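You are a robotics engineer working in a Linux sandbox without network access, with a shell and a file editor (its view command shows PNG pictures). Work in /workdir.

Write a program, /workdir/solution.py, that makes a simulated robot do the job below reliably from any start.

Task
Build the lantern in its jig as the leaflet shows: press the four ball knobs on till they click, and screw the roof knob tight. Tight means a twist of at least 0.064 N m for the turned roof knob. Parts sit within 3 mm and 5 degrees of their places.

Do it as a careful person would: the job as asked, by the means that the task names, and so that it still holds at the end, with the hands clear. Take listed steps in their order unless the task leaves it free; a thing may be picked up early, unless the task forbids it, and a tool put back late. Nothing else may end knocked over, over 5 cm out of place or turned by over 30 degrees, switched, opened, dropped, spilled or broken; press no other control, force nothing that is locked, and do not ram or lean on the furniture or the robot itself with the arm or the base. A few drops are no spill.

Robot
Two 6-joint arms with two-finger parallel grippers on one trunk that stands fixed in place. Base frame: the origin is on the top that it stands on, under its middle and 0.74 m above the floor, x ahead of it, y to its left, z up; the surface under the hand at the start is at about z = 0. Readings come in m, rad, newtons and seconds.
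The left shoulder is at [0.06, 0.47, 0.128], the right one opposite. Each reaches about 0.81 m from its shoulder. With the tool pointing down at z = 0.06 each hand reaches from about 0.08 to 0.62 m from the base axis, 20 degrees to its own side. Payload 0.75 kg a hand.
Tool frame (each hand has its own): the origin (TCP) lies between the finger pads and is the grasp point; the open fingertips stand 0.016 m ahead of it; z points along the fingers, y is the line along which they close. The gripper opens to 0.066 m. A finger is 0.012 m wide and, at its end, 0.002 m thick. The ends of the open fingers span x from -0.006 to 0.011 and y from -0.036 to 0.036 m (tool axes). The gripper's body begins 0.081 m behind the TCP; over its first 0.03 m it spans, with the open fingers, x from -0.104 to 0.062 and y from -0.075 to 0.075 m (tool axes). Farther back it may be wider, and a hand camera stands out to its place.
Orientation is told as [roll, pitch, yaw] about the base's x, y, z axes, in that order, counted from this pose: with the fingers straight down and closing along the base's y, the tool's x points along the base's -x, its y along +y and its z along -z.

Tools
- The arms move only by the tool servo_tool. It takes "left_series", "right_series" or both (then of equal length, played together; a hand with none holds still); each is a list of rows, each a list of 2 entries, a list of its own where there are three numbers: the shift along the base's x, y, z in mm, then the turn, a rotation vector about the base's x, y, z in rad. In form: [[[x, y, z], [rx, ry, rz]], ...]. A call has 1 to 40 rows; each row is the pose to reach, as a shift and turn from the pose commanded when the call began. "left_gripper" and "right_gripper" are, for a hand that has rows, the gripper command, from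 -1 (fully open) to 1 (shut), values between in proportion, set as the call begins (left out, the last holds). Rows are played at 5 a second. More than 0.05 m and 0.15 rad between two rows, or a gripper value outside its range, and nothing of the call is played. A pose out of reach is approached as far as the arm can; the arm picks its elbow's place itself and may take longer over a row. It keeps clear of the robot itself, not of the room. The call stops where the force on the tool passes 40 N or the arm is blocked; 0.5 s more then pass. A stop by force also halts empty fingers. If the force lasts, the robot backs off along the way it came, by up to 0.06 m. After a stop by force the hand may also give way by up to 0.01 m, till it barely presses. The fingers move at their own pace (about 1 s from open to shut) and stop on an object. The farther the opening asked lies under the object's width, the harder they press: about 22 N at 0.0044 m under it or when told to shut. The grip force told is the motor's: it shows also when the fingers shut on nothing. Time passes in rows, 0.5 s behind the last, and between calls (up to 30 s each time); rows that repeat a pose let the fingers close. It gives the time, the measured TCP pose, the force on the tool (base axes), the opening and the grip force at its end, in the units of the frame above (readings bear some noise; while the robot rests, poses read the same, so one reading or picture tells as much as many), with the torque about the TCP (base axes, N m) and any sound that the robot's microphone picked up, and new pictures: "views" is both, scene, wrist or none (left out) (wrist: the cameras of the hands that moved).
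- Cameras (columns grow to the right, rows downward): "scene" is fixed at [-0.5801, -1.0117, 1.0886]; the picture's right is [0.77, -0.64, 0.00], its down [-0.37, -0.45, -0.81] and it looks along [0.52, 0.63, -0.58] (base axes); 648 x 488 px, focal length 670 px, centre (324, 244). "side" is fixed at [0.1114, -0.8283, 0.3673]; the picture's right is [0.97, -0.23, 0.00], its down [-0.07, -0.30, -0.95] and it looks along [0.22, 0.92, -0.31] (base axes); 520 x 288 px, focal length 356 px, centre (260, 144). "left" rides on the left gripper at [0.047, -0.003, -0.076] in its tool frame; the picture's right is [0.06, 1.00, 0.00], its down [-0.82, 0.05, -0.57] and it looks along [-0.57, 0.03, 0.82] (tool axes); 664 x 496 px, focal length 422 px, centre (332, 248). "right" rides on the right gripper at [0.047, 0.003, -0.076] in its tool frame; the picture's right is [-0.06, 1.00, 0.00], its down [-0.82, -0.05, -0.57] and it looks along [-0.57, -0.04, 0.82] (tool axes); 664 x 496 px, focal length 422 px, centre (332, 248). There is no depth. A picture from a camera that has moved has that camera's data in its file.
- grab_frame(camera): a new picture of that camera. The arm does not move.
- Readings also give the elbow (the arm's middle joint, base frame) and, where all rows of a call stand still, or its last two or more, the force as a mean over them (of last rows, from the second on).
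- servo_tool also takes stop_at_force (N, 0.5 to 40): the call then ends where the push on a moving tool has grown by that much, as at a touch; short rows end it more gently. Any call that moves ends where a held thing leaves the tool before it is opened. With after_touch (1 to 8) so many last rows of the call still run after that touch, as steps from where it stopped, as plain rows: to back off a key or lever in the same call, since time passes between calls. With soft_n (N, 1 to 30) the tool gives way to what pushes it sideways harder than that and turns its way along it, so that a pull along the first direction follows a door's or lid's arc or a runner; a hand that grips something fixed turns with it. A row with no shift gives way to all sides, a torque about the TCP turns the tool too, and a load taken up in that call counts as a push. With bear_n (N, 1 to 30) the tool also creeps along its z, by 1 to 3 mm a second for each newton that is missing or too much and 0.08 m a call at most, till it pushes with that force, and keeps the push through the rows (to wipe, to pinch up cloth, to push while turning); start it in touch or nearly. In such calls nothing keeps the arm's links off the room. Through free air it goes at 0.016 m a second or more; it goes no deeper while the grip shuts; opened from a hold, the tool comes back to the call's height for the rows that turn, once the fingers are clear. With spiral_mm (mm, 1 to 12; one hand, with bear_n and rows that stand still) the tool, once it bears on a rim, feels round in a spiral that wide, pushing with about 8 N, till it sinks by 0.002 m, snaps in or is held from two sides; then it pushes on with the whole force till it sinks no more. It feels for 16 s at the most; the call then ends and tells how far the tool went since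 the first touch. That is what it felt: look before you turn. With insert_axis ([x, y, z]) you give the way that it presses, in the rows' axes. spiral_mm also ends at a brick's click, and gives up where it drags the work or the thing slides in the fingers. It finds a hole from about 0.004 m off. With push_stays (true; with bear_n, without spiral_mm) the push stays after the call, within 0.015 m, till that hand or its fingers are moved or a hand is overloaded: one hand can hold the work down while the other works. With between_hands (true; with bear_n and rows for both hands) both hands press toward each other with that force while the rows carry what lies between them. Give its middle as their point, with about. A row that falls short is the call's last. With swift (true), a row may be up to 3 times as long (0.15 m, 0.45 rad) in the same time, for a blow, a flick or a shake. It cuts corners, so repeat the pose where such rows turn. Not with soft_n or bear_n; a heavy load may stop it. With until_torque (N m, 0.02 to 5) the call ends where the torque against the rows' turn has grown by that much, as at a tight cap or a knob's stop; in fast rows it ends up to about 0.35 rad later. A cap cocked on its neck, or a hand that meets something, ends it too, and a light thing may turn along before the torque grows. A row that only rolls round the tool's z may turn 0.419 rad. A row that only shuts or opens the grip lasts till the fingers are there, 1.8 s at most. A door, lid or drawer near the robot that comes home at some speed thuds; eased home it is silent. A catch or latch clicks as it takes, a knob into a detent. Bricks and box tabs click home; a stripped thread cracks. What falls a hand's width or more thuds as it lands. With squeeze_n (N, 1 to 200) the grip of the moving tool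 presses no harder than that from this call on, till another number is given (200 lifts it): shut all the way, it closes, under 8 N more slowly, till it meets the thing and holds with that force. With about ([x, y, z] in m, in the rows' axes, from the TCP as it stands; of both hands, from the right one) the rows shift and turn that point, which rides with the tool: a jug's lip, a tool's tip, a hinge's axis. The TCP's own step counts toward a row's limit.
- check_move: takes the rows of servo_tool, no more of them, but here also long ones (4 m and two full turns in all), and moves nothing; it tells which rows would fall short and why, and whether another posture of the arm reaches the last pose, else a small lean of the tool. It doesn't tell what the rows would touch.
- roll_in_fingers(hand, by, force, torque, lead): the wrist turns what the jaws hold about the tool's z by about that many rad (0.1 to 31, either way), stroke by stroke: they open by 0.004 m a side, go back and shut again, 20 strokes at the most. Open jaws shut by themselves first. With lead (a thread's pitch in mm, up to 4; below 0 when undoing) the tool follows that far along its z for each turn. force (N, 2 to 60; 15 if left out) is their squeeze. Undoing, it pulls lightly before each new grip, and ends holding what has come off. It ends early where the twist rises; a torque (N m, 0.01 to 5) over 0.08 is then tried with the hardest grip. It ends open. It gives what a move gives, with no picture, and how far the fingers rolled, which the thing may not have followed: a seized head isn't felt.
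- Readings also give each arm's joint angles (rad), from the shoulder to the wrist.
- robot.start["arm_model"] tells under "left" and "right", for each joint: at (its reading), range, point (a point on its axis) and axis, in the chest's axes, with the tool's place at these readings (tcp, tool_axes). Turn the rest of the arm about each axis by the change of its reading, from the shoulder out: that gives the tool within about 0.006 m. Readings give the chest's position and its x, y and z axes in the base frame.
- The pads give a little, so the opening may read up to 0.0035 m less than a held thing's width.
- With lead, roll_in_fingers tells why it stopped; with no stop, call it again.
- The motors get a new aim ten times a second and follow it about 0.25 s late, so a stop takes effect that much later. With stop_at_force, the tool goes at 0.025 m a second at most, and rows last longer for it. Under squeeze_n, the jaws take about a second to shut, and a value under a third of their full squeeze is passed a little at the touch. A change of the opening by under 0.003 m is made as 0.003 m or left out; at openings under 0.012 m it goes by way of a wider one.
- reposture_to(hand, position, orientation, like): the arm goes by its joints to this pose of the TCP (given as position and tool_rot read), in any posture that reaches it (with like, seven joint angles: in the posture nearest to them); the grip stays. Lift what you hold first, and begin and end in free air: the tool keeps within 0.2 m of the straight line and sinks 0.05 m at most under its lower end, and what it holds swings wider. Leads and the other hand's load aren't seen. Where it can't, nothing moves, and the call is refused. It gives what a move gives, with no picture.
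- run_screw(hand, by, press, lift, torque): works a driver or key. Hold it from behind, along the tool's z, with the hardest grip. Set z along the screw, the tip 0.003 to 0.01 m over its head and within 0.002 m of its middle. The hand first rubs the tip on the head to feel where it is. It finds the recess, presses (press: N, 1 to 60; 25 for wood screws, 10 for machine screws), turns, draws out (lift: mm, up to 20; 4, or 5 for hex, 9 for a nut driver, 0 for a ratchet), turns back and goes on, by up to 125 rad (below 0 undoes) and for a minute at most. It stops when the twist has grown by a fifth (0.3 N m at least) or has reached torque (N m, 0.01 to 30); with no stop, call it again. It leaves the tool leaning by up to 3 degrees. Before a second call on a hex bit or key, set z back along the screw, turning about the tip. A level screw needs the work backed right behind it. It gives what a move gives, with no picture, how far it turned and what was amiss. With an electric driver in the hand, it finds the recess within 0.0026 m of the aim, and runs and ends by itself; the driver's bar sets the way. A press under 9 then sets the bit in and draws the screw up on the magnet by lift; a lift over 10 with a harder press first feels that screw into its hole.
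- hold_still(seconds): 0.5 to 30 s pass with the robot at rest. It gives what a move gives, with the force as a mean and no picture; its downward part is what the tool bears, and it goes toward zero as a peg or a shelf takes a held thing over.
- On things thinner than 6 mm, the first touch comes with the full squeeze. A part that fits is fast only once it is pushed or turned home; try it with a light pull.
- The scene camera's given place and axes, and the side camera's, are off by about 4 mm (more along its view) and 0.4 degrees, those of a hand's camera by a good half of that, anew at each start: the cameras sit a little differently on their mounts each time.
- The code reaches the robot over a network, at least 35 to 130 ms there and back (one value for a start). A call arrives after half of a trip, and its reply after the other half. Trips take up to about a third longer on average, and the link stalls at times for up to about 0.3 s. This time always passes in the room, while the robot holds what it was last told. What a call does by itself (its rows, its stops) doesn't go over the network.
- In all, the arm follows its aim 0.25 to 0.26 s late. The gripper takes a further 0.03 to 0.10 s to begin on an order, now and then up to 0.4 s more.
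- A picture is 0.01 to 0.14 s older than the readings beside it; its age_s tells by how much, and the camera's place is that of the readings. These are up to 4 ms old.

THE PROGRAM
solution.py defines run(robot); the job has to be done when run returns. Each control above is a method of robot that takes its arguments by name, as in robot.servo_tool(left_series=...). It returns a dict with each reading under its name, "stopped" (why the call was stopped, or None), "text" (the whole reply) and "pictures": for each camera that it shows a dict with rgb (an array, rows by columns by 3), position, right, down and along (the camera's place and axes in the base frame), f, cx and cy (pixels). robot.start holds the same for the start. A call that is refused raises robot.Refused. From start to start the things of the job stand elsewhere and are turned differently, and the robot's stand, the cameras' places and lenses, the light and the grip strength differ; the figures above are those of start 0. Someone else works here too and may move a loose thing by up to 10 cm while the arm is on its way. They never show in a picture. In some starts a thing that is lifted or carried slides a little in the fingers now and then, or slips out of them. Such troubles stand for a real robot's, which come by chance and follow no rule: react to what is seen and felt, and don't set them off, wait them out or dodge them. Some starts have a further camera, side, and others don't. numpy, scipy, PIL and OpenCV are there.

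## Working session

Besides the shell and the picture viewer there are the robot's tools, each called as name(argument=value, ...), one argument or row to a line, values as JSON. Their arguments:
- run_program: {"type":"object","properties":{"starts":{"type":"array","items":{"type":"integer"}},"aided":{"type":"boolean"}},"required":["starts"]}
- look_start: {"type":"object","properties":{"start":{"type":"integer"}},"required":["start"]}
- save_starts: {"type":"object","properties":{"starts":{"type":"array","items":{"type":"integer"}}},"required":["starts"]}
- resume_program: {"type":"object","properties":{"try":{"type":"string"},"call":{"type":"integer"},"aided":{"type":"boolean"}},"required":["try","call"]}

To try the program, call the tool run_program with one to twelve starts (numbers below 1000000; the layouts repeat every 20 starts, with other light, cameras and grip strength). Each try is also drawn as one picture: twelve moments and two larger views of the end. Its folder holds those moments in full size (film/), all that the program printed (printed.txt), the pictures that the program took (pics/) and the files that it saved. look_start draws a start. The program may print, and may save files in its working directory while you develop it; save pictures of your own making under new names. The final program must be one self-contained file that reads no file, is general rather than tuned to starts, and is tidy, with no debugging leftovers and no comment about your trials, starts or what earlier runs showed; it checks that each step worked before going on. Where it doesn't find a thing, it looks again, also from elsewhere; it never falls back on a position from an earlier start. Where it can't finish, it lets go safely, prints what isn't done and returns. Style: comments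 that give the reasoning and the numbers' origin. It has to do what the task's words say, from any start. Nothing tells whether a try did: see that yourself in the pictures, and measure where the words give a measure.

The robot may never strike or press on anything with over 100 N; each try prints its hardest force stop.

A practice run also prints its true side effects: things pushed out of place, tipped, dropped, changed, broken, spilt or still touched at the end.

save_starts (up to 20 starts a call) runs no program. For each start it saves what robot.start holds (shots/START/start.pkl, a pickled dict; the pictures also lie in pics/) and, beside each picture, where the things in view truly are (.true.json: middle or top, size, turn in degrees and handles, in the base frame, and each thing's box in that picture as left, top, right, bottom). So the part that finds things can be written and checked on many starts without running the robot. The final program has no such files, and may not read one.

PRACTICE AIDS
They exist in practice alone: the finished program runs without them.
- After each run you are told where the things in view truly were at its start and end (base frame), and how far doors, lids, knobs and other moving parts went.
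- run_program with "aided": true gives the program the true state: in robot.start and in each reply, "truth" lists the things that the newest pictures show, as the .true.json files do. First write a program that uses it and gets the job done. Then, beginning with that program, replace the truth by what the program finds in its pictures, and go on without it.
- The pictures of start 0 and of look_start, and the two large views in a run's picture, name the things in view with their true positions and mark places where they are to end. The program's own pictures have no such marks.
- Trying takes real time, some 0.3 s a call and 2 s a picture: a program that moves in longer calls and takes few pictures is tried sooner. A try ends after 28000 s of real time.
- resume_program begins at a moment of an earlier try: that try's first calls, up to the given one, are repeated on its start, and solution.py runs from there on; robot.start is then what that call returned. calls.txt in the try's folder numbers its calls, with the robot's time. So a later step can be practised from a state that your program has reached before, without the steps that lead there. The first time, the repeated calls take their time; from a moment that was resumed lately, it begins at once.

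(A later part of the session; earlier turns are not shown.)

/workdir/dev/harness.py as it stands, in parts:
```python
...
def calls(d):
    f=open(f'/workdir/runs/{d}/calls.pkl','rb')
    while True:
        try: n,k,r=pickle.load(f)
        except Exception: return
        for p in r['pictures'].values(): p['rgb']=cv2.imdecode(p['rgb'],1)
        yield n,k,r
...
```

run_program(
  starts=[160,163,164,165,166,167,168,172],
  aided=true,
)

```text
start 160: the program ran to its end; ended at 2079 s after 735 calls; force stops 0; side effects: none; picture: runs/023_start160/film.png
truly, at the start (base frame, m): corner post middle [0.247, 0.165, 0.083], turned -90.0 degrees; cross panel middle [0.247, 0.285, 0.064], turned -90.0 degrees; corner post middle [0.309, 0.165, 0.083], turned -90.0 degrees; cross panel middle [0.309, 0.285, 0.064], turned -90.0 degrees; corner post middle [0.371, 0.165, 0.083], turned -90.0 degrees; cross panel middle [0.371, 0.285, 0.064], turned -90.0 degrees; corner post middle [0.433, 0.165, 0.083], turned -90.0 degrees; cross panel middle [0.433, 0.285, 0.064], turned -90.0 degrees; pillar candle middle [0.486, 0.073, 0.033], turned -160.0 degrees; square top frame middle [0.3, -0.19, 0.017], turned -90.0 degrees; tin roof middle [0.496, -0.2, 0.035], turned 89.0 degrees; ball knob middle [0.409, -0.301, 0.01], turned -145.0 degrees; ball knob middle [0.365, -0.325, 0.01], turned 97.0 degrees; ball knob middle [0.503, -0.108, 0.01], turned -66.0 degrees; ball knob middle [0.276, -0.361, 0.01], turned -119.0 degrees; turned roof knob middle [0.496, 0.222, 0.022], turned 144.0 degrees
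truly, at the end (base frame, m): corner post middle [0.376, -0.047, 0.089], turned -90.0 degrees; cross panel middle [0.321, 0.065, 0.085], turned 0.0 degrees; corner post middle [0.264, 0.066, 0.089], turned -90.0 degrees; cross panel middle [0.375, 0.009, 0.085], turned -90.0 degrees; corner post middle [0.376, 0.066, 0.089], turned -90.0 degrees; cross panel middle [0.319, -0.047, 0.085], turned 0.0 degrees; corner post middle [0.264, -0.046, 0.089], turned -90.0 degrees; cross panel middle [0.48, 0.146, 0.013], turned 167.0 degrees; pillar candle middle [0.32, 0.009, 0.052], turned -178.0 degrees; square top frame middle [0.3, -0.19, 0.017], turned -90.0 degrees; tin roof middle [0.496, -0.2, 0.035], turned 89.0 degrees; ball knob middle [0.409, -0.301, 0.01], turned -145.0 degrees; ball knob middle [0.365, -0.325, 0.01], turned 97.0 degrees; ball knob middle [0.503, -0.108, 0.01], turned -66.0 degrees; ball knob middle [0.276, -0.361, 0.01], turned -119.0 degrees; turned roof knob middle [0.54, 0.217, 0.013], turned -45.0 degrees
Setback with the post: the right arm stopped: the held thing left the tool.
Setback with the panel: the left arm stopped: the held thing left the tool.
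Setback with the panel: a panel is nowhere to be seen.
Setback with the panel: no hand reaches both the panel and its place.
Setback with the panel: no hand reaches both the panel and its place.
Setback: the panel does not get into its place.
Setback with the panel: a panel is nowhere to be seen.
Setback with the panel: a panel is nowhere to be seen.
Setback with the panel: the panel is not seen in the fingers.
Setback with the panel: the panel is not seen in the fingers.
Setback: the panel does not get into its place.
Setback with the panel: no hand reaches both the panel and its place.
Setback with the panel: no hand reaches both the panel and its place.
Setback with the panel: no hand reaches both the panel and its place.
Setback with the panel: no hand reaches both the panel and its place.
Setback: the panel does not get into its place.
Setback with the panel: no hand reaches both the panel and its place.
Setback with the panel: no hand reaches both the panel and its place.
Setback with the panel: no hand reaches both the panel and its place.
Setback with the panel: no hand reaches both the panel and its place.
Setback: the panel does not get into its place.
Setback with the panel: no hand reaches both the panel and its place.
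Setback with the panel: no hand reaches both the panel and its place.
Setback with the panel: no hand reaches both the panel and its place.
Setback with the panel: no hand reaches both the panel and its place.
Setback: the panel does not get into its place.
Not done: 1 x panel not built in, 1 x frame not built in, 4 x ball knob not built in, 1 x roof not built in, 1 x roof knob not built in, roof knob not tightened.

start 163: the program ran to its end; ended at 915 s after 437 calls; force stops 0; side effects: none; picture: runs/023_start163/film.png
truly, at the start (base frame, m): corner post middle [0.247, 0.215, 0.083], turned -90.0 degrees; cross panel middle [0.247, 0.335, 0.064], turned -90.0 degrees; corner post middle [0.309, 0.215, 0.083], turned -90.0 degrees; cross panel middle [0.309, 0.335, 0.064], turned -90.0 degrees; corner post middle [0.371, 0.215, 0.083], turned -90.0 degrees; cross panel middle [0.371, 0.335, 0.064], turned -90.0 degrees; corner post middle [0.433, 0.215, 0.083], turned -90.0 degrees; cross panel middle [0.433, 0.335, 0.064], turned -90.0 degrees; pillar candle middle [0.553, 0.396, 0.033], turned 173.0 degrees; square top frame middle [0.3, -0.14, 0.017], turned -90.0 degrees; tin roof middle [0.442, -0.202, 0.035], turned -176.0 degrees; ball knob middle [0.408, -0.285, 0.01], turned 109.0 degrees; ball knob middle [0.145, -0.016, 0.01], turned -25.0 degrees; ball knob middle [0.191, -0.176, 0.01], turned -7.0 degrees; ball knob middle [0.119, -0.18, 0.01], turned 116.0 degrees; turned roof knob middle [0.173, -0.082, 0.022], turned 149.0 degrees
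truly, at the end (base frame, m): corner post middle [0.376, 0.116, 0.089], turned -180.0 degrees; cross panel middle [0.264, 0.059, 0.085], turned -89.0 degrees; corner post middle [0.264, 0.116, 0.089], turned -180.0 degrees; cross panel middle [0.319, 0.116, 0.085], turned 0.0 degrees; corner post middle [0.264, 0.004, 0.089], turned -90.0 degrees; cross panel middle [0.376, 0.061, 0.085], turned -90.0 degrees; corner post middle [0.376, 0.004, 0.089], turned 0.0 degrees; cross panel middle [0.319, 0.004, 0.085], turned -1.0 degrees; pillar candle middle [0.32, 0.06, 0.052], turned 83.0 degrees; square top frame middle [0.3, -0.14, 0.017], turned -90.0 degrees; tin roof middle [0.442, -0.202, 0.035], turned -176.0 degrees; ball knob middle [0.408, -0.285, 0.01], turned 109.0 degrees; ball knob middle [0.145, -0.016, 0.01], turned -25.0 degrees; ball knob middle [0.191, -0.176, 0.01], turned -7.0 degrees; ball knob middle [0.119, -0.18, 0.01], turned 116.0 degrees; turned roof knob middle [0.173, -0.082, 0.022], turned 149.0 degrees
Setback with the candle: the left arm stopped: stopped in row 6 (left hand): the held thing left the tool; the commanded pose is now the measured one.
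Setback with the post: the left arm stopped: the held thing left the tool.
Setback with the panel: the left arm stopped: the held thing left the tool.

start 164: the program ran to its end; ended at 836 s after 378 calls; force stops 0; side effects: none; picture: runs/023_start164/film.png
truly, at the start (base frame, m): corner post middle [0.247, 0.115, 0.083], turned -90.0 degrees; cross panel middle [0.247, 0.235, 0.064], turned -90.0 degrees; corner post middle [0.309, 0.115, 0.083], turned -90.0 degrees; cross panel middle [0.309, 0.235, 0.064], turned -90.0 degrees; corner post middle [0.371, 0.115, 0.083], turned -90.0 degrees; cross panel middle [0.371, 0.235, 0.064], turned -90.0 degrees; corner post middle [0.433, 0.115, 0.083], turned -90.0 degrees; cross panel middle [0.433, 0.235, 0.064], turned -90.0 degrees; pillar candle middle [0.384, 0.358, 0.033], turned -44.0 degrees; square top frame middle [0.3, -0.24, 0.017], turned -90.0 degrees; tin roof middle [0.473, -0.263, 0.035], turned 136.0 degrees; ball knob middle [0.19, -0.467, 0.01], turned 8.0 degrees; ball knob middle [0.18, -0.277, 0.01], turned -139.0 degrees; ball knob middle [0.456, -0.391, 0.01], turned -132.0 degrees; ball knob middle [0.243, -0.37, 0.01], turned -96.0 degrees; turned roof knob middle [0.473, -0.1, 0.022], turned -67.0 degrees
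truly, at the end (base frame, m): corner post middle [0.376, -0.096, 0.089], turned -89.0 degrees; cross panel middle [0.186, 0.337, 0.002], turned 144.0 degrees; corner post middle [0.264, -0.096, 0.089], turned 90.0 degrees; cross panel middle [0.263, -0.039, 0.085], turned -90.0 degrees; corner post middle [0.375, 0.016, 0.089], turned -90.0 degrees; cross panel middle [0.319, 0.016, 0.085], turned 0.0 degrees; corner post middle [0.263, 0.016, 0.089], turned -90.0 degrees; cross panel middle [0.375, -0.04, 0.085], turned -90.0 degrees; pillar candle middle [0.319, -0.039, 0.052], turned -6.0 degrees; square top frame middle [0.3, -0.24, 0.017], turned -90.0 degrees; tin roof middle [0.473, -0.263, 0.035], turned 136.0 degrees; ball knob middle [0.19, -0.467, 0.01], turned 8.0 degrees; ball knob middle [0.18, -0.277, 0.01], turned -139.0 degrees; ball knob middle [0.456, -0.391, 0.01], turned -132.0 degrees; ball knob middle [0.243, -0.37, 0.01], turned -96.0 degrees; turned roof knob middle [0.473, -0.1, 0.022], turned -67.0 degrees
Setback with the post: the right arm stopped: the held thing left the tool.
Setback with the post: no hand reaches both the post and its place.
Setback with the post: no hand reaches both the post and its place.
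Setback with the post: no hand reaches both the post and its place.
Setback: the post does not get into its place.
Setback with the panel: the right arm stopped: the held thing left the tool.
Setback with the panel: no hand reaches both the panel and its place.
Setback with the panel: no hand reaches both the panel and its place.
Setback with the panel: no hand reaches both the panel and its place.
Setback: the panel does not get into its place.
Setback with the panel: no hand reaches both the panel and its place.
Setback with the panel: no hand reaches both the panel and its place.
Setback with the panel: no hand reaches both the panel and its place.
Setback with the panel: no hand reaches both the panel and its place.
Setback: the panel does not get into its place.
Setback with the panel: no hand reaches both the panel and its place.
Setback with the panel: no hand reaches both the panel and its place.
Setback with the panel: no hand reaches both the panel and its place.
Setback with the panel: no hand reaches both the panel and its place.
Setback: the panel does not get into its place.
Setback with the panel: no hand reaches both the panel and its place.
Setback with the panel: no hand reaches both the panel and its place.
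Setback with the panel: no hand reaches both the panel and its place.
Setback with the panel: no hand reaches both the panel and its place.
Setback: the panel does not get into its place.
Not done: 1 x panel not built in, 1 x frame not built in, 4 x ball knob not built in, 1 x roof not built in, 1 x roof knob not built in, roof knob not tightened.

start 165: the program ran to its end; ended at 3563 s after 2061 calls; force stops 0; side effects: lantern panel1 is still touched; picture: runs/023_start165/film.png
truly, at the start (base frame, m): corner post middle [0.197, 0.115, 0.083], turned -90.0 degrees; cross panel middle [0.197, 0.235, 0.064], turned -90.0 degrees; corner post middle [0.259, 0.115, 0.083], turned -90.0 degrees; cross panel middle [0.259, 0.235, 0.064], turned -90.0 degrees; corner post middle [0.321, 0.115, 0.083], turned -90.0 degrees; cross panel middle [0.321, 0.235, 0.064], turned -90.0 degrees; corner post middle [0.383, 0.115, 0.083], turned -90.0 degrees; cross panel middle [0.383, 0.235, 0.064], turned -90.0 degrees; pillar candle middle [0.079, -0.056, 0.033], turned -3.0 degrees; square top frame middle [0.25, -0.24, 0.017], turned -90.0 degrees; tin roof middle [0.517, -0.341, 0.035], turned 72.0 degrees; ball knob middle [0.13, -0.122, 0.01], turned 39.0 degrees; ball knob middle [0.175, -0.367, 0.01], turned -31.0 degrees; ball knob middle [0.446, -0.241, 0.01], turned 123.0 degrees; ball knob middle [0.385, -0.202, 0.01], turned 72.0 degrees; turned roof knob middle [0.439, -0.087, 0.022], turned -15.0 degrees
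truly, at the end (base frame, m): corner post middle [0.338, -0.087, 0.097], turned -92.0 degrees; cross panel middle [0.253, 0.241, 0.024], turned -90.0 degrees; corner post middle [0.226, -0.082, 0.091], turned -2.0 degrees; cross panel middle [0.264, -0.421, 0.298], turned -134.0 degrees; corner post middle [0.342, 0.025, 0.103], turned 178.0 degrees; cross panel middle [0.321, 0.235, 0.064], turned -90.0 degrees; corner post middle [0.23, 0.03, 0.097], turned -92.0 degrees; cross panel middle [0.383, 0.235, 0.064], turned -90.0 degrees; pillar candle middle [0.054, 0.131, 0.024], turned -76.0 degrees; square top frame middle [0.25, -0.24, 0.017], turned -90.0 degrees; tin roof middle [0.517, -0.341, 0.035], turned 72.0 degrees; ball knob middle [0.13, -0.122, 0.01], turned 39.0 degrees; ball knob middle [0.175, -0.367, 0.01], turned -31.0 degrees; ball knob middle [0.446, -0.241, 0.01], turned 123.0 degrees; ball knob middle [0.385, -0.202, 0.01], turned 72.0 degrees; turned roof knob middle [0.439, -0.087, 0.022], turned -15.0 degrees
Setback with the post: the right arm stopped: the held thing left the tool.
Setback with the panel: the right arm stopped: the held thing left the tool.
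Setback with the panel: no hand reaches both the panel and its place.
Setback with the panel: no hand reaches both the panel and its place.
Setback with the panel: no hand reaches both the panel and its place.
Setback: the panel does not get into its place.
Setback with the panel: the fingers do not get hold of the panel.
Setback with the panel: the fingers do not get hold of the panel.
Setback with the panel: the fingers do not get hold of the panel.
Setback with the panel: the fingers do not get hold of the panel.
Setback: the panel does not get into its place.
Setback with the panel: the fingers do not get hold of the panel.
Setback with the panel: the fingers do not get hold of the panel.
Setback with the panel: the fingers do not get hold of the panel.
Setback with the panel: the fingers do not get hold of the panel.
Setback: the panel does not get into its place.
Setback with the panel: the panel does not go in.
Setback with the panel: the panel does not go in.
Setback with the panel: the panel does not go in.
Setback with the panel: the panel does not go in.
Setback: the panel does not get into its place.
Setback with the panel: the panel does not go in.
Setback with the panel: the panel does not go in.
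Setback with the panel: the panel does not go in.
Setback with the panel: the panel does not go in.
Setback: the panel does not get into its place.
Not done: 4 x panel not built in, 1 x frame not built in, 4 x ball knob not built in, 1 x roof not built in, 1 x roof knob not built in, roof knob not tightened.

start 166: the program ran to its end; ended at 722 s after 329 calls; force stops 0; side effects: none; picture: runs/023_start166/film.png
truly, at the start (base frame, m): corner post middle [0.197, 0.265, 0.083], turned -90.0 degrees; cross panel middle [0.197, 0.385, 0.064], turned -90.0 degrees; corner post middle [0.259, 0.265, 0.083], turned -90.0 degrees; cross panel middle [0.259, 0.385, 0.064], turned -90.0 degrees; corner post middle [0.321, 0.265, 0.083], turned -90.0 degrees; cross panel middle [0.321, 0.385, 0.064], turned -90.0 degrees; corner post middle [0.383, 0.265, 0.083], turned -90.0 degrees; cross panel middle [0.383, 0.385, 0.064], turned -90.0 degrees; pillar candle middle [0.077, 0.15, 0.033], turned 135.0 degrees; square top frame middle [0.25, -0.09, 0.017], turned -90.0 degrees; tin roof middle [0.445, -0.095, 0.035], turned -94.0 degrees; ball knob middle [0.307, -0.284, 0.01], turned 69.0 degrees; ball knob middle [0.113, -0.153, 0.01], turned 133.0 degrees; ball knob middle [0.504, 0.054, 0.01], turned -3.0 degrees; turned roof knob middle [0.425, 0.121, 0.022], turned -42.0 degrees; turned pillar middle [0.335, -0.457, 0.082], turned -90.0 degrees
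truly, at the end (base frame, m): corner post middle [0.326, 0.166, 0.089], turned 180.0 degrees; cross panel middle [0.27, 0.167, 0.085], turned -180.0 degrees; corner post middle [0.214, 0.166, 0.089], turned -90.0 degrees; cross panel middle [0.214, 0.109, 0.085], turned -90.0 degrees; corner post middle [0.214, 0.054, 0.089], turned -90.0 degrees; cross panel middle [0.326, 0.11, 0.085], turned -90.0 degrees; corner post middle [0.326, 0.054, 0.089], turned -90.0 degrees; cross panel middle [0.382, 0.497, 0.014], turned -177.0 degrees; pillar candle middle [0.27, 0.109, 0.052], turned 45.0 degrees; square top frame middle [0.25, -0.09, 0.017], turned -90.0 degrees; tin roof middle [0.445, -0.095, 0.035], turned -94.0 degrees; ball knob middle [0.307, -0.284, 0.01], turned 69.0 degrees; ball knob middle [0.113, -0.153, 0.01], turned 133.0 degrees; ball knob middle [0.504, 0.054, 0.01], turned -3.0 degrees; ball knob middle [0.297, -0.222, 0.01], turned 35.0 degrees; turned roof knob middle [0.425, 0.121, 0.022], turned -42.0 degrees
Setback with the post: the left arm stopped: the held thing left the tool.
Setback with the panel: the left arm stopped: the held thing left the tool.
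Setback with the panel: no hand reaches both the panel and its place.
Setback with the panel: no hand reaches both the panel and its place.
Setback with the panel: no hand reaches both the panel and its place.
Setback: the panel does not get into its place.
Setback with the panel: no hand reaches both the panel and its place.
Setback with the panel: no hand reaches both the panel and its place.
Setback with the panel: no hand reaches both the panel and its place.
Setback with the panel: no hand reaches both the panel and its place.
Setback: the panel does not get into its place.
Setback with the panel: no hand reaches both the panel and its place.
Setback with the panel: no hand reaches both the panel and its place.
Setback with the panel: no hand reaches both the panel and its place.
Setback with the panel: no hand reaches both the panel and its place.
Setback: the panel does not get into its place.
Setback with the panel: no hand reaches both the panel and its place.
Setback with the panel: no hand reaches both the panel and its place.
Setback with the panel: no hand reaches both the panel and its place.
Setback with the panel: no hand reaches both the panel and its place.
Setback: the panel does not get into its place.
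Setback with the panel: no hand reaches both the panel and its place.
Setback with the panel: no hand reaches both the panel and its place.
Setback with the panel: no hand reaches both the panel and its place.
Setback with the panel: no hand reaches both the panel and its place.
Setback: the panel does not get into its place.
Not done: 1 x panel not built in, 1 x frame not built in, 4 x ball knob not built in, 1 x roof not built in, 1 x roof knob not built in, roof knob not tightened.

start 167: the program ran to its end; ended at 516 s after 239 calls; force stops 0; side effects: none; picture: runs/023_start167/film.png
truly, at the start (base frame, m): corner post middle [0.247, 0.165, 0.083], turned -90.0 degrees; cross panel middle [0.247, 0.285, 0.064], turned -90.0 degrees; corner post middle [0.309, 0.165, 0.083], turned -90.0 degrees; cross panel middle [0.309, 0.285, 0.064], turned -90.0 degrees; corner post middle [0.371, 0.165, 0.083], turned -90.0 degrees; cross panel middle [0.371, 0.285, 0.064], turned -90.0 degrees; corner post middle [0.433, 0.165, 0.083], turned -90.0 degrees; cross panel middle [0.433, 0.285, 0.064], turned -90.0 degrees; pillar candle middle [0.598, 0.333, 0.033], turned -3.0 degrees; square top frame middle [0.3, -0.19, 0.017], turned -90.0 degrees; tin roof middle [0.454, -0.159, 0.035], turned -14.0 degrees; ball knob middle [0.504, -0.277, 0.01], turned 75.0 degrees; ball knob middle [0.429, -0.391, 0.01], turned 110.0 degrees; ball knob middle [0.053, -0.322, 0.01], turned -19.0 degrees; ball knob middle [0.289, -0.31, 0.01], turned -66.0 degrees; turned roof knob middle [0.434, -0.333, 0.022], turned 15.0 degrees
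truly, at the end (base frame, m): corner post middle [0.425, 0.072, 0.014], turned -153.0 degrees; cross panel middle [0.247, 0.285, 0.064], turned -90.0 degrees; corner post middle [0.264, 0.066, 0.089], turned -90.0 degrees; cross panel middle [0.309, 0.285, 0.064], turned -90.0 degrees; corner post middle [0.376, 0.066, 0.089], turned -90.0 degrees; cross panel middle [0.371, 0.285, 0.064], turned -90.0 degrees; corner post middle [0.264, -0.046, 0.089], turned -90.0 degrees; cross panel middle [0.433, 0.285, 0.064], turned -90.0 degrees; pillar candle middle [0.32, 0.011, 0.052], turned -39.0 degrees; square top frame middle [0.3, -0.19, 0.017], turned -90.0 degrees; tin roof middle [0.454, -0.159, 0.035], turned -14.0 degrees; ball knob middle [0.504, -0.277, 0.01], turned 75.0 degrees; ball knob middle [0.429, -0.391, 0.01], turned 110.0 degrees; ball knob middle [0.289, -0.31, 0.01], turned -66.0 degrees; turned roof knob middle [0.434, -0.333, 0.022], turned 15.0 degrees; turned pillar middle [0.385, -0.557, 0.082], turned -90.0 degrees
Setback with the post: the right arm stopped: the held thing left the tool.
Setback with the post: no hand reaches both the post and its place.
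Setback with the post: no hand reaches both the post and its place.
Setback with the post: no hand reaches both the post and its place.
Setback: the post does not get into its place.
Setback with the post: no hand reaches both the post and its place.
Setback with the post: no hand reaches both the post and its place.
Setback with the post: no hand reaches both the post and its place.
Setback with the post: no hand reaches both the post and its place.
Setback: the post does not get into its place.
Setback with the post: no hand reaches both the post and its place.
Setback with the post: no hand reaches both the post and its place.
Setback with the post: no hand reaches both the post and its place.
Setback with the post: no hand reaches both the post and its place.
Setback: the post does not get into its place.
Setback with the post: no hand reaches both the post and its place.
Setback with the post: no hand reaches both the post and its place.
Setback with the post: no hand reaches both the post and its place.
Setback with the post: no hand reaches both the post and its place.
Setback: the post does not get into its place.
Setback with the post: no hand reaches both the post and its place.
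Setback with the post: no hand reaches both the post and its place.
Setback with the post: no hand reaches both the post and its place.
Setback with the post: no hand reaches both the post and its place.
Setback: the post does not get into its place.
Not done: 1 x post not built in, 4 x panel not built in, 1 x frame not built in, 4 x ball knob not built in, 1 x roof not built in, 1 x roof knob not built in, roof knob not tightened.

start 168: the program ran to its end; ended at 463 s after 194 calls; force stops 0; side effects: none; picture: runs/023_start168/film.png
truly, at the start (base frame, m): corner post middle [0.247, 0.115, 0.083], turned -90.0 degrees; cross panel middle [0.247, 0.235, 0.064], turned -90.0 degrees; corner post middle [0.309, 0.115, 0.083], turned -90.0 degrees; cross panel middle [0.309, 0.235, 0.064], turned -90.0 degrees; corner post middle [0.371, 0.115, 0.083], turned -90.0 degrees; cross panel middle [0.371, 0.235, 0.064], turned -90.0 degrees; corner post middle [0.433, 0.115, 0.083], turned -90.0 degrees; cross panel middle [0.433, 0.235, 0.064], turned -90.0 degrees; pillar candle middle [0.486, 0.023, 0.033], turned 48.0 degrees; square top frame middle [0.3, -0.24, 0.017], turned -90.0 degrees; tin roof middle [0.471, -0.204, 0.035], turned 96.0 degrees; ball knob middle [0.421, -0.289, 0.01], turned 178.0 degrees; ball knob middle [0.296, -0.414, 0.01], turned 156.0 degrees; ball knob middle [0.39, -0.381, 0.01], turned -166.0 degrees; ball knob middle [0.463, -0.331, 0.01], turned -56.0 degrees; turned roof knob middle [0.186, -0.163, 0.022], turned -35.0 degrees
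truly, at the end (base frame, m): corner post middle [0.264, -0.097, 0.089], turned -180.0 degrees; cross panel middle [0.247, 0.235, 0.064], turned -90.0 degrees; corner post middle [0.371, 0.16, 0.011], turned 6.0 degrees; cross panel middle [0.309, 0.235, 0.064], turned -90.0 degrees; corner post middle [0.376, 0.016, 0.089], turned -90.0 degrees; cross panel middle [0.371, 0.237, 0.064], turned -90.0 degrees; corner post middle [0.264, 0.016, 0.089], turned -180.0 degrees; cross panel middle [0.433, 0.235, 0.064], turned -90.0 degrees; pillar candle middle [0.32, -0.04, 0.052], turned 102.0 degrees; square top frame middle [0.3, -0.24, 0.017], turned -90.0 degrees; tin roof middle [0.489, -0.252, 0.035], turned 97.0 degrees; ball knob middle [0.421, -0.289, 0.01], turned 178.0 degrees; ball knob middle [0.296, -0.414, 0.01], turned 156.0 degrees; ball knob middle [0.39, -0.381, 0.01], turned -166.0 degrees; ball knob middle [0.463, -0.331, 0.01], turned -56.0 degrees; turned roof knob middle [0.186, -0.163, 0.022], turned -35.0 degrees
Setback with the post: the right arm stopped: the held thing left the tool.
Setback with the post: no hand reaches both the post and its place.
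Setback with the post: no hand reaches both the post and its place.
Setback with the post: no hand reaches both the post and its place.
Setback: the post does not get into its place.
Setback with the post: no hand reaches both the post and its place.
Setback with the post: no hand reaches both the post and its place.
Setback with the post: no hand reaches both the post and its place.
Setback with the post: no hand reaches both the post and its place.
Setback: the post does not get into its place.
Setback with the post: no hand reaches both the post and its place.
Setback with the post: no hand reaches both the post and its place.
Setback with the post: no hand reaches both the post and its place.
Setback with the post: no hand reaches both the post and its place.
Setback: the post does not get into its place.
Setback with the post: no hand reaches both the post and its place.
Setback with the post: no hand reaches both the post and its place.
Setback with the post: no hand reaches both the post and its place.
Setback with the post: no hand reaches both the post and its place.
Setback: the post does not get into its place.
Setback with the post: no hand reaches both the post and its place.
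Setback with the post: no hand reaches both the post and its place.
Setback with the post: no hand reaches both the post and its place.
Setback with the post: no hand reaches both the post and its place.
Setback: the post does not get into its place.
Not done: 1 x post not built in, 4 x panel not built in, 1 x frame not built in, 4 x ball knob not built in, 1 x roof not built in, 1 x roof knob not built in, roof knob not tightened.

start 172: the program ran to its end; ended at 858 s after 393 calls; force stops 0; side effects: none; picture: runs/023_start172/film.png
truly, at the start (base frame, m): corner post middle [0.197, 0.265, 0.083], turned -90.0 degrees; cross panel middle [0.197, 0.385, 0.064], turned -90.0 degrees; corner post middle [0.259, 0.265, 0.083], turned -90.0 degrees; cross panel middle [0.259, 0.385, 0.064], turned -90.0 degrees; corner post middle [0.321, 0.265, 0.083], turned -90.0 degrees; cross panel middle [0.321, 0.385, 0.064], turned -90.0 degrees; corner post middle [0.383, 0.265, 0.083], turned -90.0 degrees; cross panel middle [0.383, 0.385, 0.064], turned -90.0 degrees; pillar candle middle [0.374, 0.518, 0.033], turned 51.0 degrees; square top frame middle [0.25, -0.09, 0.017], turned -90.0 degrees; tin roof middle [0.385, -0.278, 0.035], turned -161.0 degrees; ball knob middle [0.201, -0.256, 0.01], turned -18.0 degrees; ball knob middle [0.113, -0.044, 0.01], turned -123.0 degrees; ball knob middle [0.136, 0.032, 0.01], turned -90.0 degrees; ball knob middle [0.454, -0.067, 0.01], turned -29.0 degrees; turned roof knob middle [0.46, 0.117, 0.022], turned -141.0 degrees
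truly, at the end (base frame, m): corner post middle [0.325, 0.167, 0.089], turned -179.0 degrees; cross panel middle [0.269, 0.167, 0.085], turned -180.0 degrees; corner post middle [0.213, 0.167, 0.089], turned -180.0 degrees; cross panel middle [0.213, 0.111, 0.085], turned -90.0 degrees; corner post middle [0.214, 0.055, 0.089], turned -90.0 degrees; cross panel middle [0.325, 0.11, 0.085], turned -90.0 degrees; corner post middle [0.326, 0.055, 0.089], turned -90.0 degrees; cross panel middle [0.27, 0.055, 0.085], turned 0.0 degrees; pillar candle middle [0.27, 0.11, 0.052], turned 37.0 degrees; square top frame middle [0.25, -0.09, 0.017], turned -90.0 degrees; tin roof middle [0.385, -0.278, 0.035], turned -161.0 degrees; ball knob middle [0.201, -0.256, 0.01], turned -18.0 degrees; ball knob middle [0.113, -0.044, 0.01], turned -123.0 degrees; ball knob middle [0.136, 0.032, 0.01], turned -90.0 degrees; ball knob middle [0.454, -0.067, 0.01], turned -29.0 degrees; turned roof knob middle [0.46, 0.117, 0.022], turned -141.0 degrees
Setback with the post: the left arm stopped: the held thing left the tool.
Setback with the panel: the left arm stopped: the held thing left the tool.
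```

```bash
cd /workdir; grep -E "MISHAP|FAIL|LIES|TOP|HALT|DROP|PLACED|gripped" runs/023_start165/log.txt | cut -c1-120 | awk 'NR<=42 || NR%12==0' | head -64; echo; grep -E "MISHAP|FAIL|LIES|TOP|HALT|DROP|gripped" runs/023_start160/log.txt | cut -c1-120 | sed -n 12,48p
```

```text
28/66   gripped 46.8 [ 0.6 -0.9 -0.2  0.1 -0.1 -0.3]
50/118 PLACED candle [-0.2 -1.1  0.5 -0.3 -0.1 -0.0]
58/139   gripped 21.6 [-0.7  0.0  0.4  0.1  0.0 -0.0]
61/144 DROP post [241.8  84.2  81.1]
63/147 MISHAP the right arm stopped: the held thing left the tool
76/182 LIES post [314.1  19.2  38.2] tilt 90
80/195 TOP post [314.9  18.6  37.5] [ 6.3 -7.8  0.0]
92/220   gripped 21.6 [0.6 0.3 0.8 0.3 0.2 0.5]
116/270 PLACED post [-0.0  0.3  0.2 -0.0  0.1 -0.1]
130/297   gripped 21.6 [ 0.3 -0.3 -0.7  0.0  0.1  0.1]
152/345 PLACED post [-0.1 -0.4  0.3 -0.2 -0.1  0.4]
160/362   gripped 21.2 [ 0.9 -0.0  1.0 -0.1 -0.1 -0.0]
194/425 PLACED post [ 0.3  0.2  0.5 -0.2  0.2  0.2]
202/438   gripped 21.6 [ 0.1  0.3  0.3  0.1 -0.1 -0.0]
225/485 PLACED post [-0.1  0.1 -0.1  0.1  0.1  0.1]
239/514   gripped 2.8 [ 0.3 -0.0 -0.5 -0.0 -0.0 -0.2]
241/517 DROP panel [199.1 235.9  41.9]
243/520 MISHAP the right arm stopped: the held thing left the tool
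259/565 LIES panel [229.9 236.4  69.1] tilt 35
262/578 TOP panel [229.7 236.7  68.9] [5.7 0.0 8.2]
275/603   gripped 7.4 [ 1.7 -0.4  2.4  0.5 -0.3 -0.3]
293/634   gripped 7.8 [ 0.3 -1.0  0.7 -0.1 -0.3  0.0]
296/640 MISHAP no hand reaches both the panel and its place
296/640 MISHAP no hand reaches both the panel and its place
296/640 MISHAP no hand reaches both the panel and its place
296/640 FAIL the panel does not get into its place
313/687   gripped 6.8 [-2.5  0.2  2.4 -0.2  0.6 -0.5]
329/716   gripped 11.8 [-5.3 -0.9 -4.6 -0.4  0.8  0.3]
346/745   gripped 11.6 [-6.5  1.1  0.8  0.6  0.6  0.1]
359/769   gripped 10.4 [-2.5  1.7  0.8  0.7  1.0 -0.8]
373/796   gripped 12.0 [-4.6  1.5  0.6  0.0  0.8  0.1]
376/802 MISHAP the fingers do not get hold of the panel
390/825   gripped 11.8 [-5.1  1.1 -3.5  0.0  0.8  0.1]
406/853   gripped 12.0 [-4.1  1.5  0.4 -0.3  0.8 -0.2]
421/880   gripped 12.0 [-4.8  1.4  0.3 -0.2  0.5 -0.2]
439/910   gripped 12.0 [-4.5  1.5 -1.2 -0.0  0.9  0.1]
454/937   gripped 9.8 [-2.7  0.7  1.6  0.4  0.7 -0.1]
473/976   gripped 10.4 [-3.1  0.9  1.4  0.0  0.4 -0.8]
479/989 MISHAP the fingers do not get hold of the panel
494/1017   gripped 10.4 [-3.5  0.8  0.8 -0.0  1.2 -0.4]
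507/1042   gripped 10.0 [-2.4  0.6  1.6  0.5  0.7 -0.5]
526/1074   gripped 11.6 [-5.3  1.9 -0.6 -0.1  0.5 -0.0]
606/1221   gripped 10.6 [-3.3  0.9  0.6  0.3  0.9 -0.4]
766/1539   gripped 9.6 [-1.8  1.6  2.3  0.6  1.0 -0.0]
910/1798   gripped 8.8 [-2.7  1.2  3.9  0.6  0.8 -0.2]
1051/2067   gripped 9.2 [-3.0  1.5  3.2  0.0  0.9 -0.3]

260/571 LIES panel [455.1 153.8  55.4] tilt 35
268/599 TOP panel [454.1 154.0  55.7] [-4.9 -3.4  8.0]
304/751 LIES panel [440.4 170.7  76.3] tilt 7
321/812 LIES panel [431.8 152.9  74.3] tilt 35
330/837 MISHAP a panel is nowhere to be seen
332/845 LIES panel [458.4 137.6  58.4] tilt 20
334/857 TOP panel [463.1 149.7  54.3] [-2.8 -0.0  9.6]
334/857 MISHAP no hand reaches both the panel and its place
334/857 MISHAP no hand reaches both the panel and its place
334/857 FAIL the panel does not get into its place
346/888   gripped 2.8 [0.0 0.7 0.1 0.2 0.1 0.0]
378/962   gripped 2.8 [-0.3  0.4 -0.4  0.0  0.1 -0.1]
415/1036   gripped 2.8 [-0.1  0.1 -0.1  0.4  0.1  0.1]
451/1124 LIES panel [439.1 167.5  78.8] tilt 6
460/1158 LIES panel [440.1 163.8  68.5] tilt 4
467/1181 LIES panel [433.0 166.6  76.1] tilt 31
479/1223 LIES panel [480.3 123.2  51.0] tilt 36
505/1332 LIES panel [220.3 308.6 211.8] tilt 40
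513/1358 MISHAP a panel is nowhere to be seen
515/1363 LIES panel [281.7 224.7  74.9] tilt 32
528/1406 LIES panel [-29.1 365.8  69.1] tilt 29
539/1440 LIES panel [405.9 166.6  78.0] tilt 34
560/1512 LIES panel [295.1 380.5  73.7] tilt 33
578/1581 LIES panel [440.7 170.1  74.6] tilt 6
588/1605 MISHAP a panel is nowhere to be seen
590/1610 LIES panel [315.2 210.7  77.7] tilt 18
601/1643 LIES panel [438.7 170.2  77.2] tilt 7
611/1681 LIES panel [438.5 170.3  83.1] tilt 7
618/1704 LIES panel [439.3 168.4  88.2] tilt 7
634/1766 LIES panel [406.7 376.7  52.7] tilt 29
647/1817 LIES panel [386.7 367.7  84.0] tilt 17
661/1866 LIES panel [480.3 144.9  60.2] tilt 34
662/1872 TOP panel [480.7 144.1  59.7] [-5.6  0.2  8.3]
670/1897   gripped 1.2 [-1.0 -0.8 -0.3 -0.0  0.2 -0.2]
688/1950 MISHAP the panel is not seen in the fingers
707/1995 MISHAP the panel is not seen in the fingers
709/1998 FAIL the panel does not get into its place
```

View /workdir/runs/023_start165/film.png

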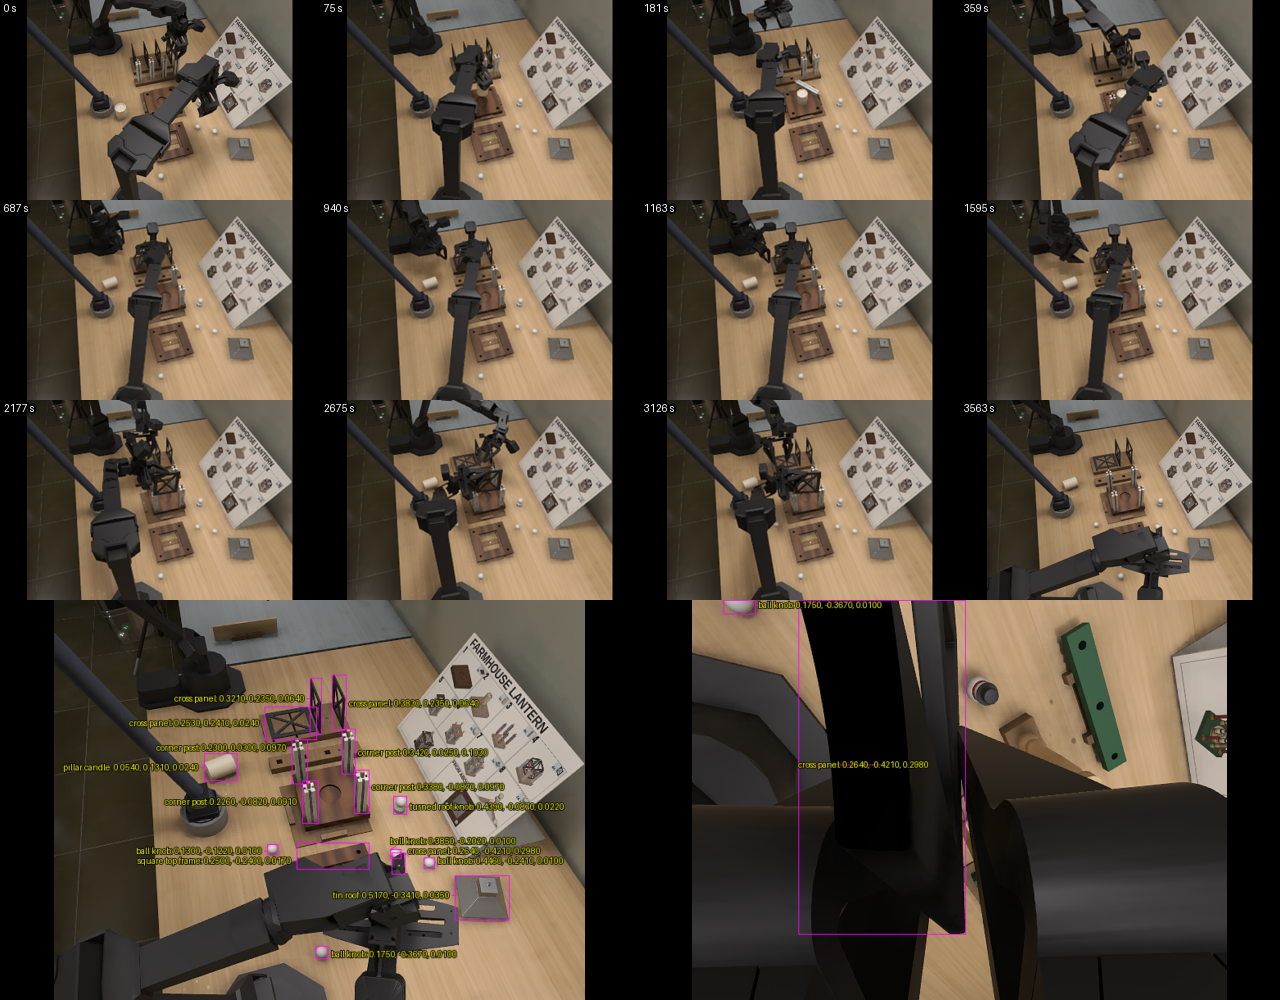

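```bash
cd /workdir; export OMP_NUM_THREADS=1; python3 - <<'E'
import sys; sys.path.insert(0,'dev')
import harness,numpy as np
np.set_printoptions(suppress=True,precision=1,linewidth=200)
for i,(n,k,r) in enumerate(harness.calls('023_start165')):
    if i>316: break
    if i<238: continue
    t=r.get('truth',[]) if r['pictures'] else []
    c=[(x['name'][:8],(np.array(x.get('middle',x.get('top')))*1e3).round().astype(int).tolist()) for x in t if 'candle' in x['name'] or 'post' in x['name']]
    h='left' if 'left_series' in k else 'right'
    print(i,int(r['clock']),h[0],len(k.get(h+'_series',[])),(np.array(r[h+'_position'])*1e3).round().astype(int),'F',np.round(r[h+'_wrist_force']).astype(int),r.get('heard') or '',c[:1],c[-1:])
E
```

```text
238 511 r 3 [198 228 120] F [0 3 1]  [] []
239 513 r 5 [198 228 120] F [2 6 0]  [] []
240 515 r 8 [199 228 152] F [ 2 10 -1]  [] []
241 516 r 1 [199 228 157] F [ 1  2 -5]  [] []
242 518 r 3 [197 215 261] F [ 5 22  4]  [] []
243 520 r 5 [198 214 262] F [ 0  3 -3]  [] []
244 521 r 4 [197 214 262] F [ 0  3 -4]  [] []
245 523 r 5 [198 214 263] F [ 5 20  4]  [] []
246 525 r 8 [198 173 284] F [ 2  6 -1]  [] []
247 531 r 25 [ 247 -469  280] F [-1  0  0]  [] []
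248 535 l 17 [ 96 200 123] F [-1  0 -1]  [] []Traceback (most recent call last):
  File "<stdin>", line 8, in <module>
TypeError: unsupported operand type(s) for *: 'NoneType' and 'float'
```

```bash
cd /workdir; export OMP_NUM_THREADS=1; python3 - <<'E'
import sys; sys.path.insert(0,'dev')
import harness,numpy as np
np.set_printoptions(suppress=True,precision=1,linewidth=200)
first=True
for i,(n,k,r) in enumerate(harness.calls('023_start165')):
    if i>300: break
    if i<232: continue
    t=r.get('truth',[]) if r['pictures'] else []
    if t and first: print(t[0]); first=False
    c=[(x['name'][:8],(np.array([v for kk,v in x.items() if isinstance(v,list) and len(v)==3][0])*1e3).round().astype(int).tolist()) for x in t if 'candle' in x['name'] or 'post' in x['name']]
    h='left' if 'left_series' in k else 'right'
    if c or r.get('heard'): print(i,int(r['clock']),h[0],(np.array(r[h+'_position'])*1e3).round().astype(int),r.get('heard') or '',c[:1],c[-1:])
E
```

```text
{'name': 'corner post', 'centre': [0.325, -0.097, 0.089], 'size': [0.022, 0.022, 0.154], 'yaw': -90.0, 'tilt': 0, 'foot_top_z': [0.012, 0.166]}
233 505 r [196 226 123]  [('corner p', [325, -97, 89])] [('pillar c', [269, -42, 52])]
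249 536 l [ 96 200 123]  [('corner p', [325, -97, 89])] [('pillar c', [269, -42, 52])]
252 544 r [ 86  96 133]  [('corner p', [208, -54, 173])] [('pillar c', [56, 124, 24])]
254 549 l [116 308 131]  [('corner p', [207, -56, 172])] [('pillar c', [53, 133, 24])]
256 553 l [ 32 260 224]  [('corner p', [207, -56, 172])] [('pillar c', [53, 133, 24])]
259 564 l [221 129 262]  [('corner p', [200, -70, 158])] [('pillar c', [53, 133, 24])]
262 577 l [121 258 113]  [('corner p', [199, -69, 158])] [('pillar c', [53, 133, 24])]
266 586 r [276 185 150]  [('corner p', [342, -85, 97])] [('pillar c', [53, 133, 24])]
269 590 r [263 226 120]  [('corner p', [342, -85, 97])] [('pillar c', [53, 133, 24])]
278 608 l [121 258 112]  [('corner p', [343, -84, 97])] [('pillar c', [53, 133, 24])]
280 611 r [278 184 133]  [('corner p', [342, -85, 97])] [('pillar c', [53, 133, 24])]
286 620 r [264 227 126]  [('corner p', [342, -85, 97])] [('pillar c', [53, 133, 24])]
296 640 l [121 258 112]  [('corner p', [342, -85, 97])] [('pillar c', [53, 133, 24])]
```

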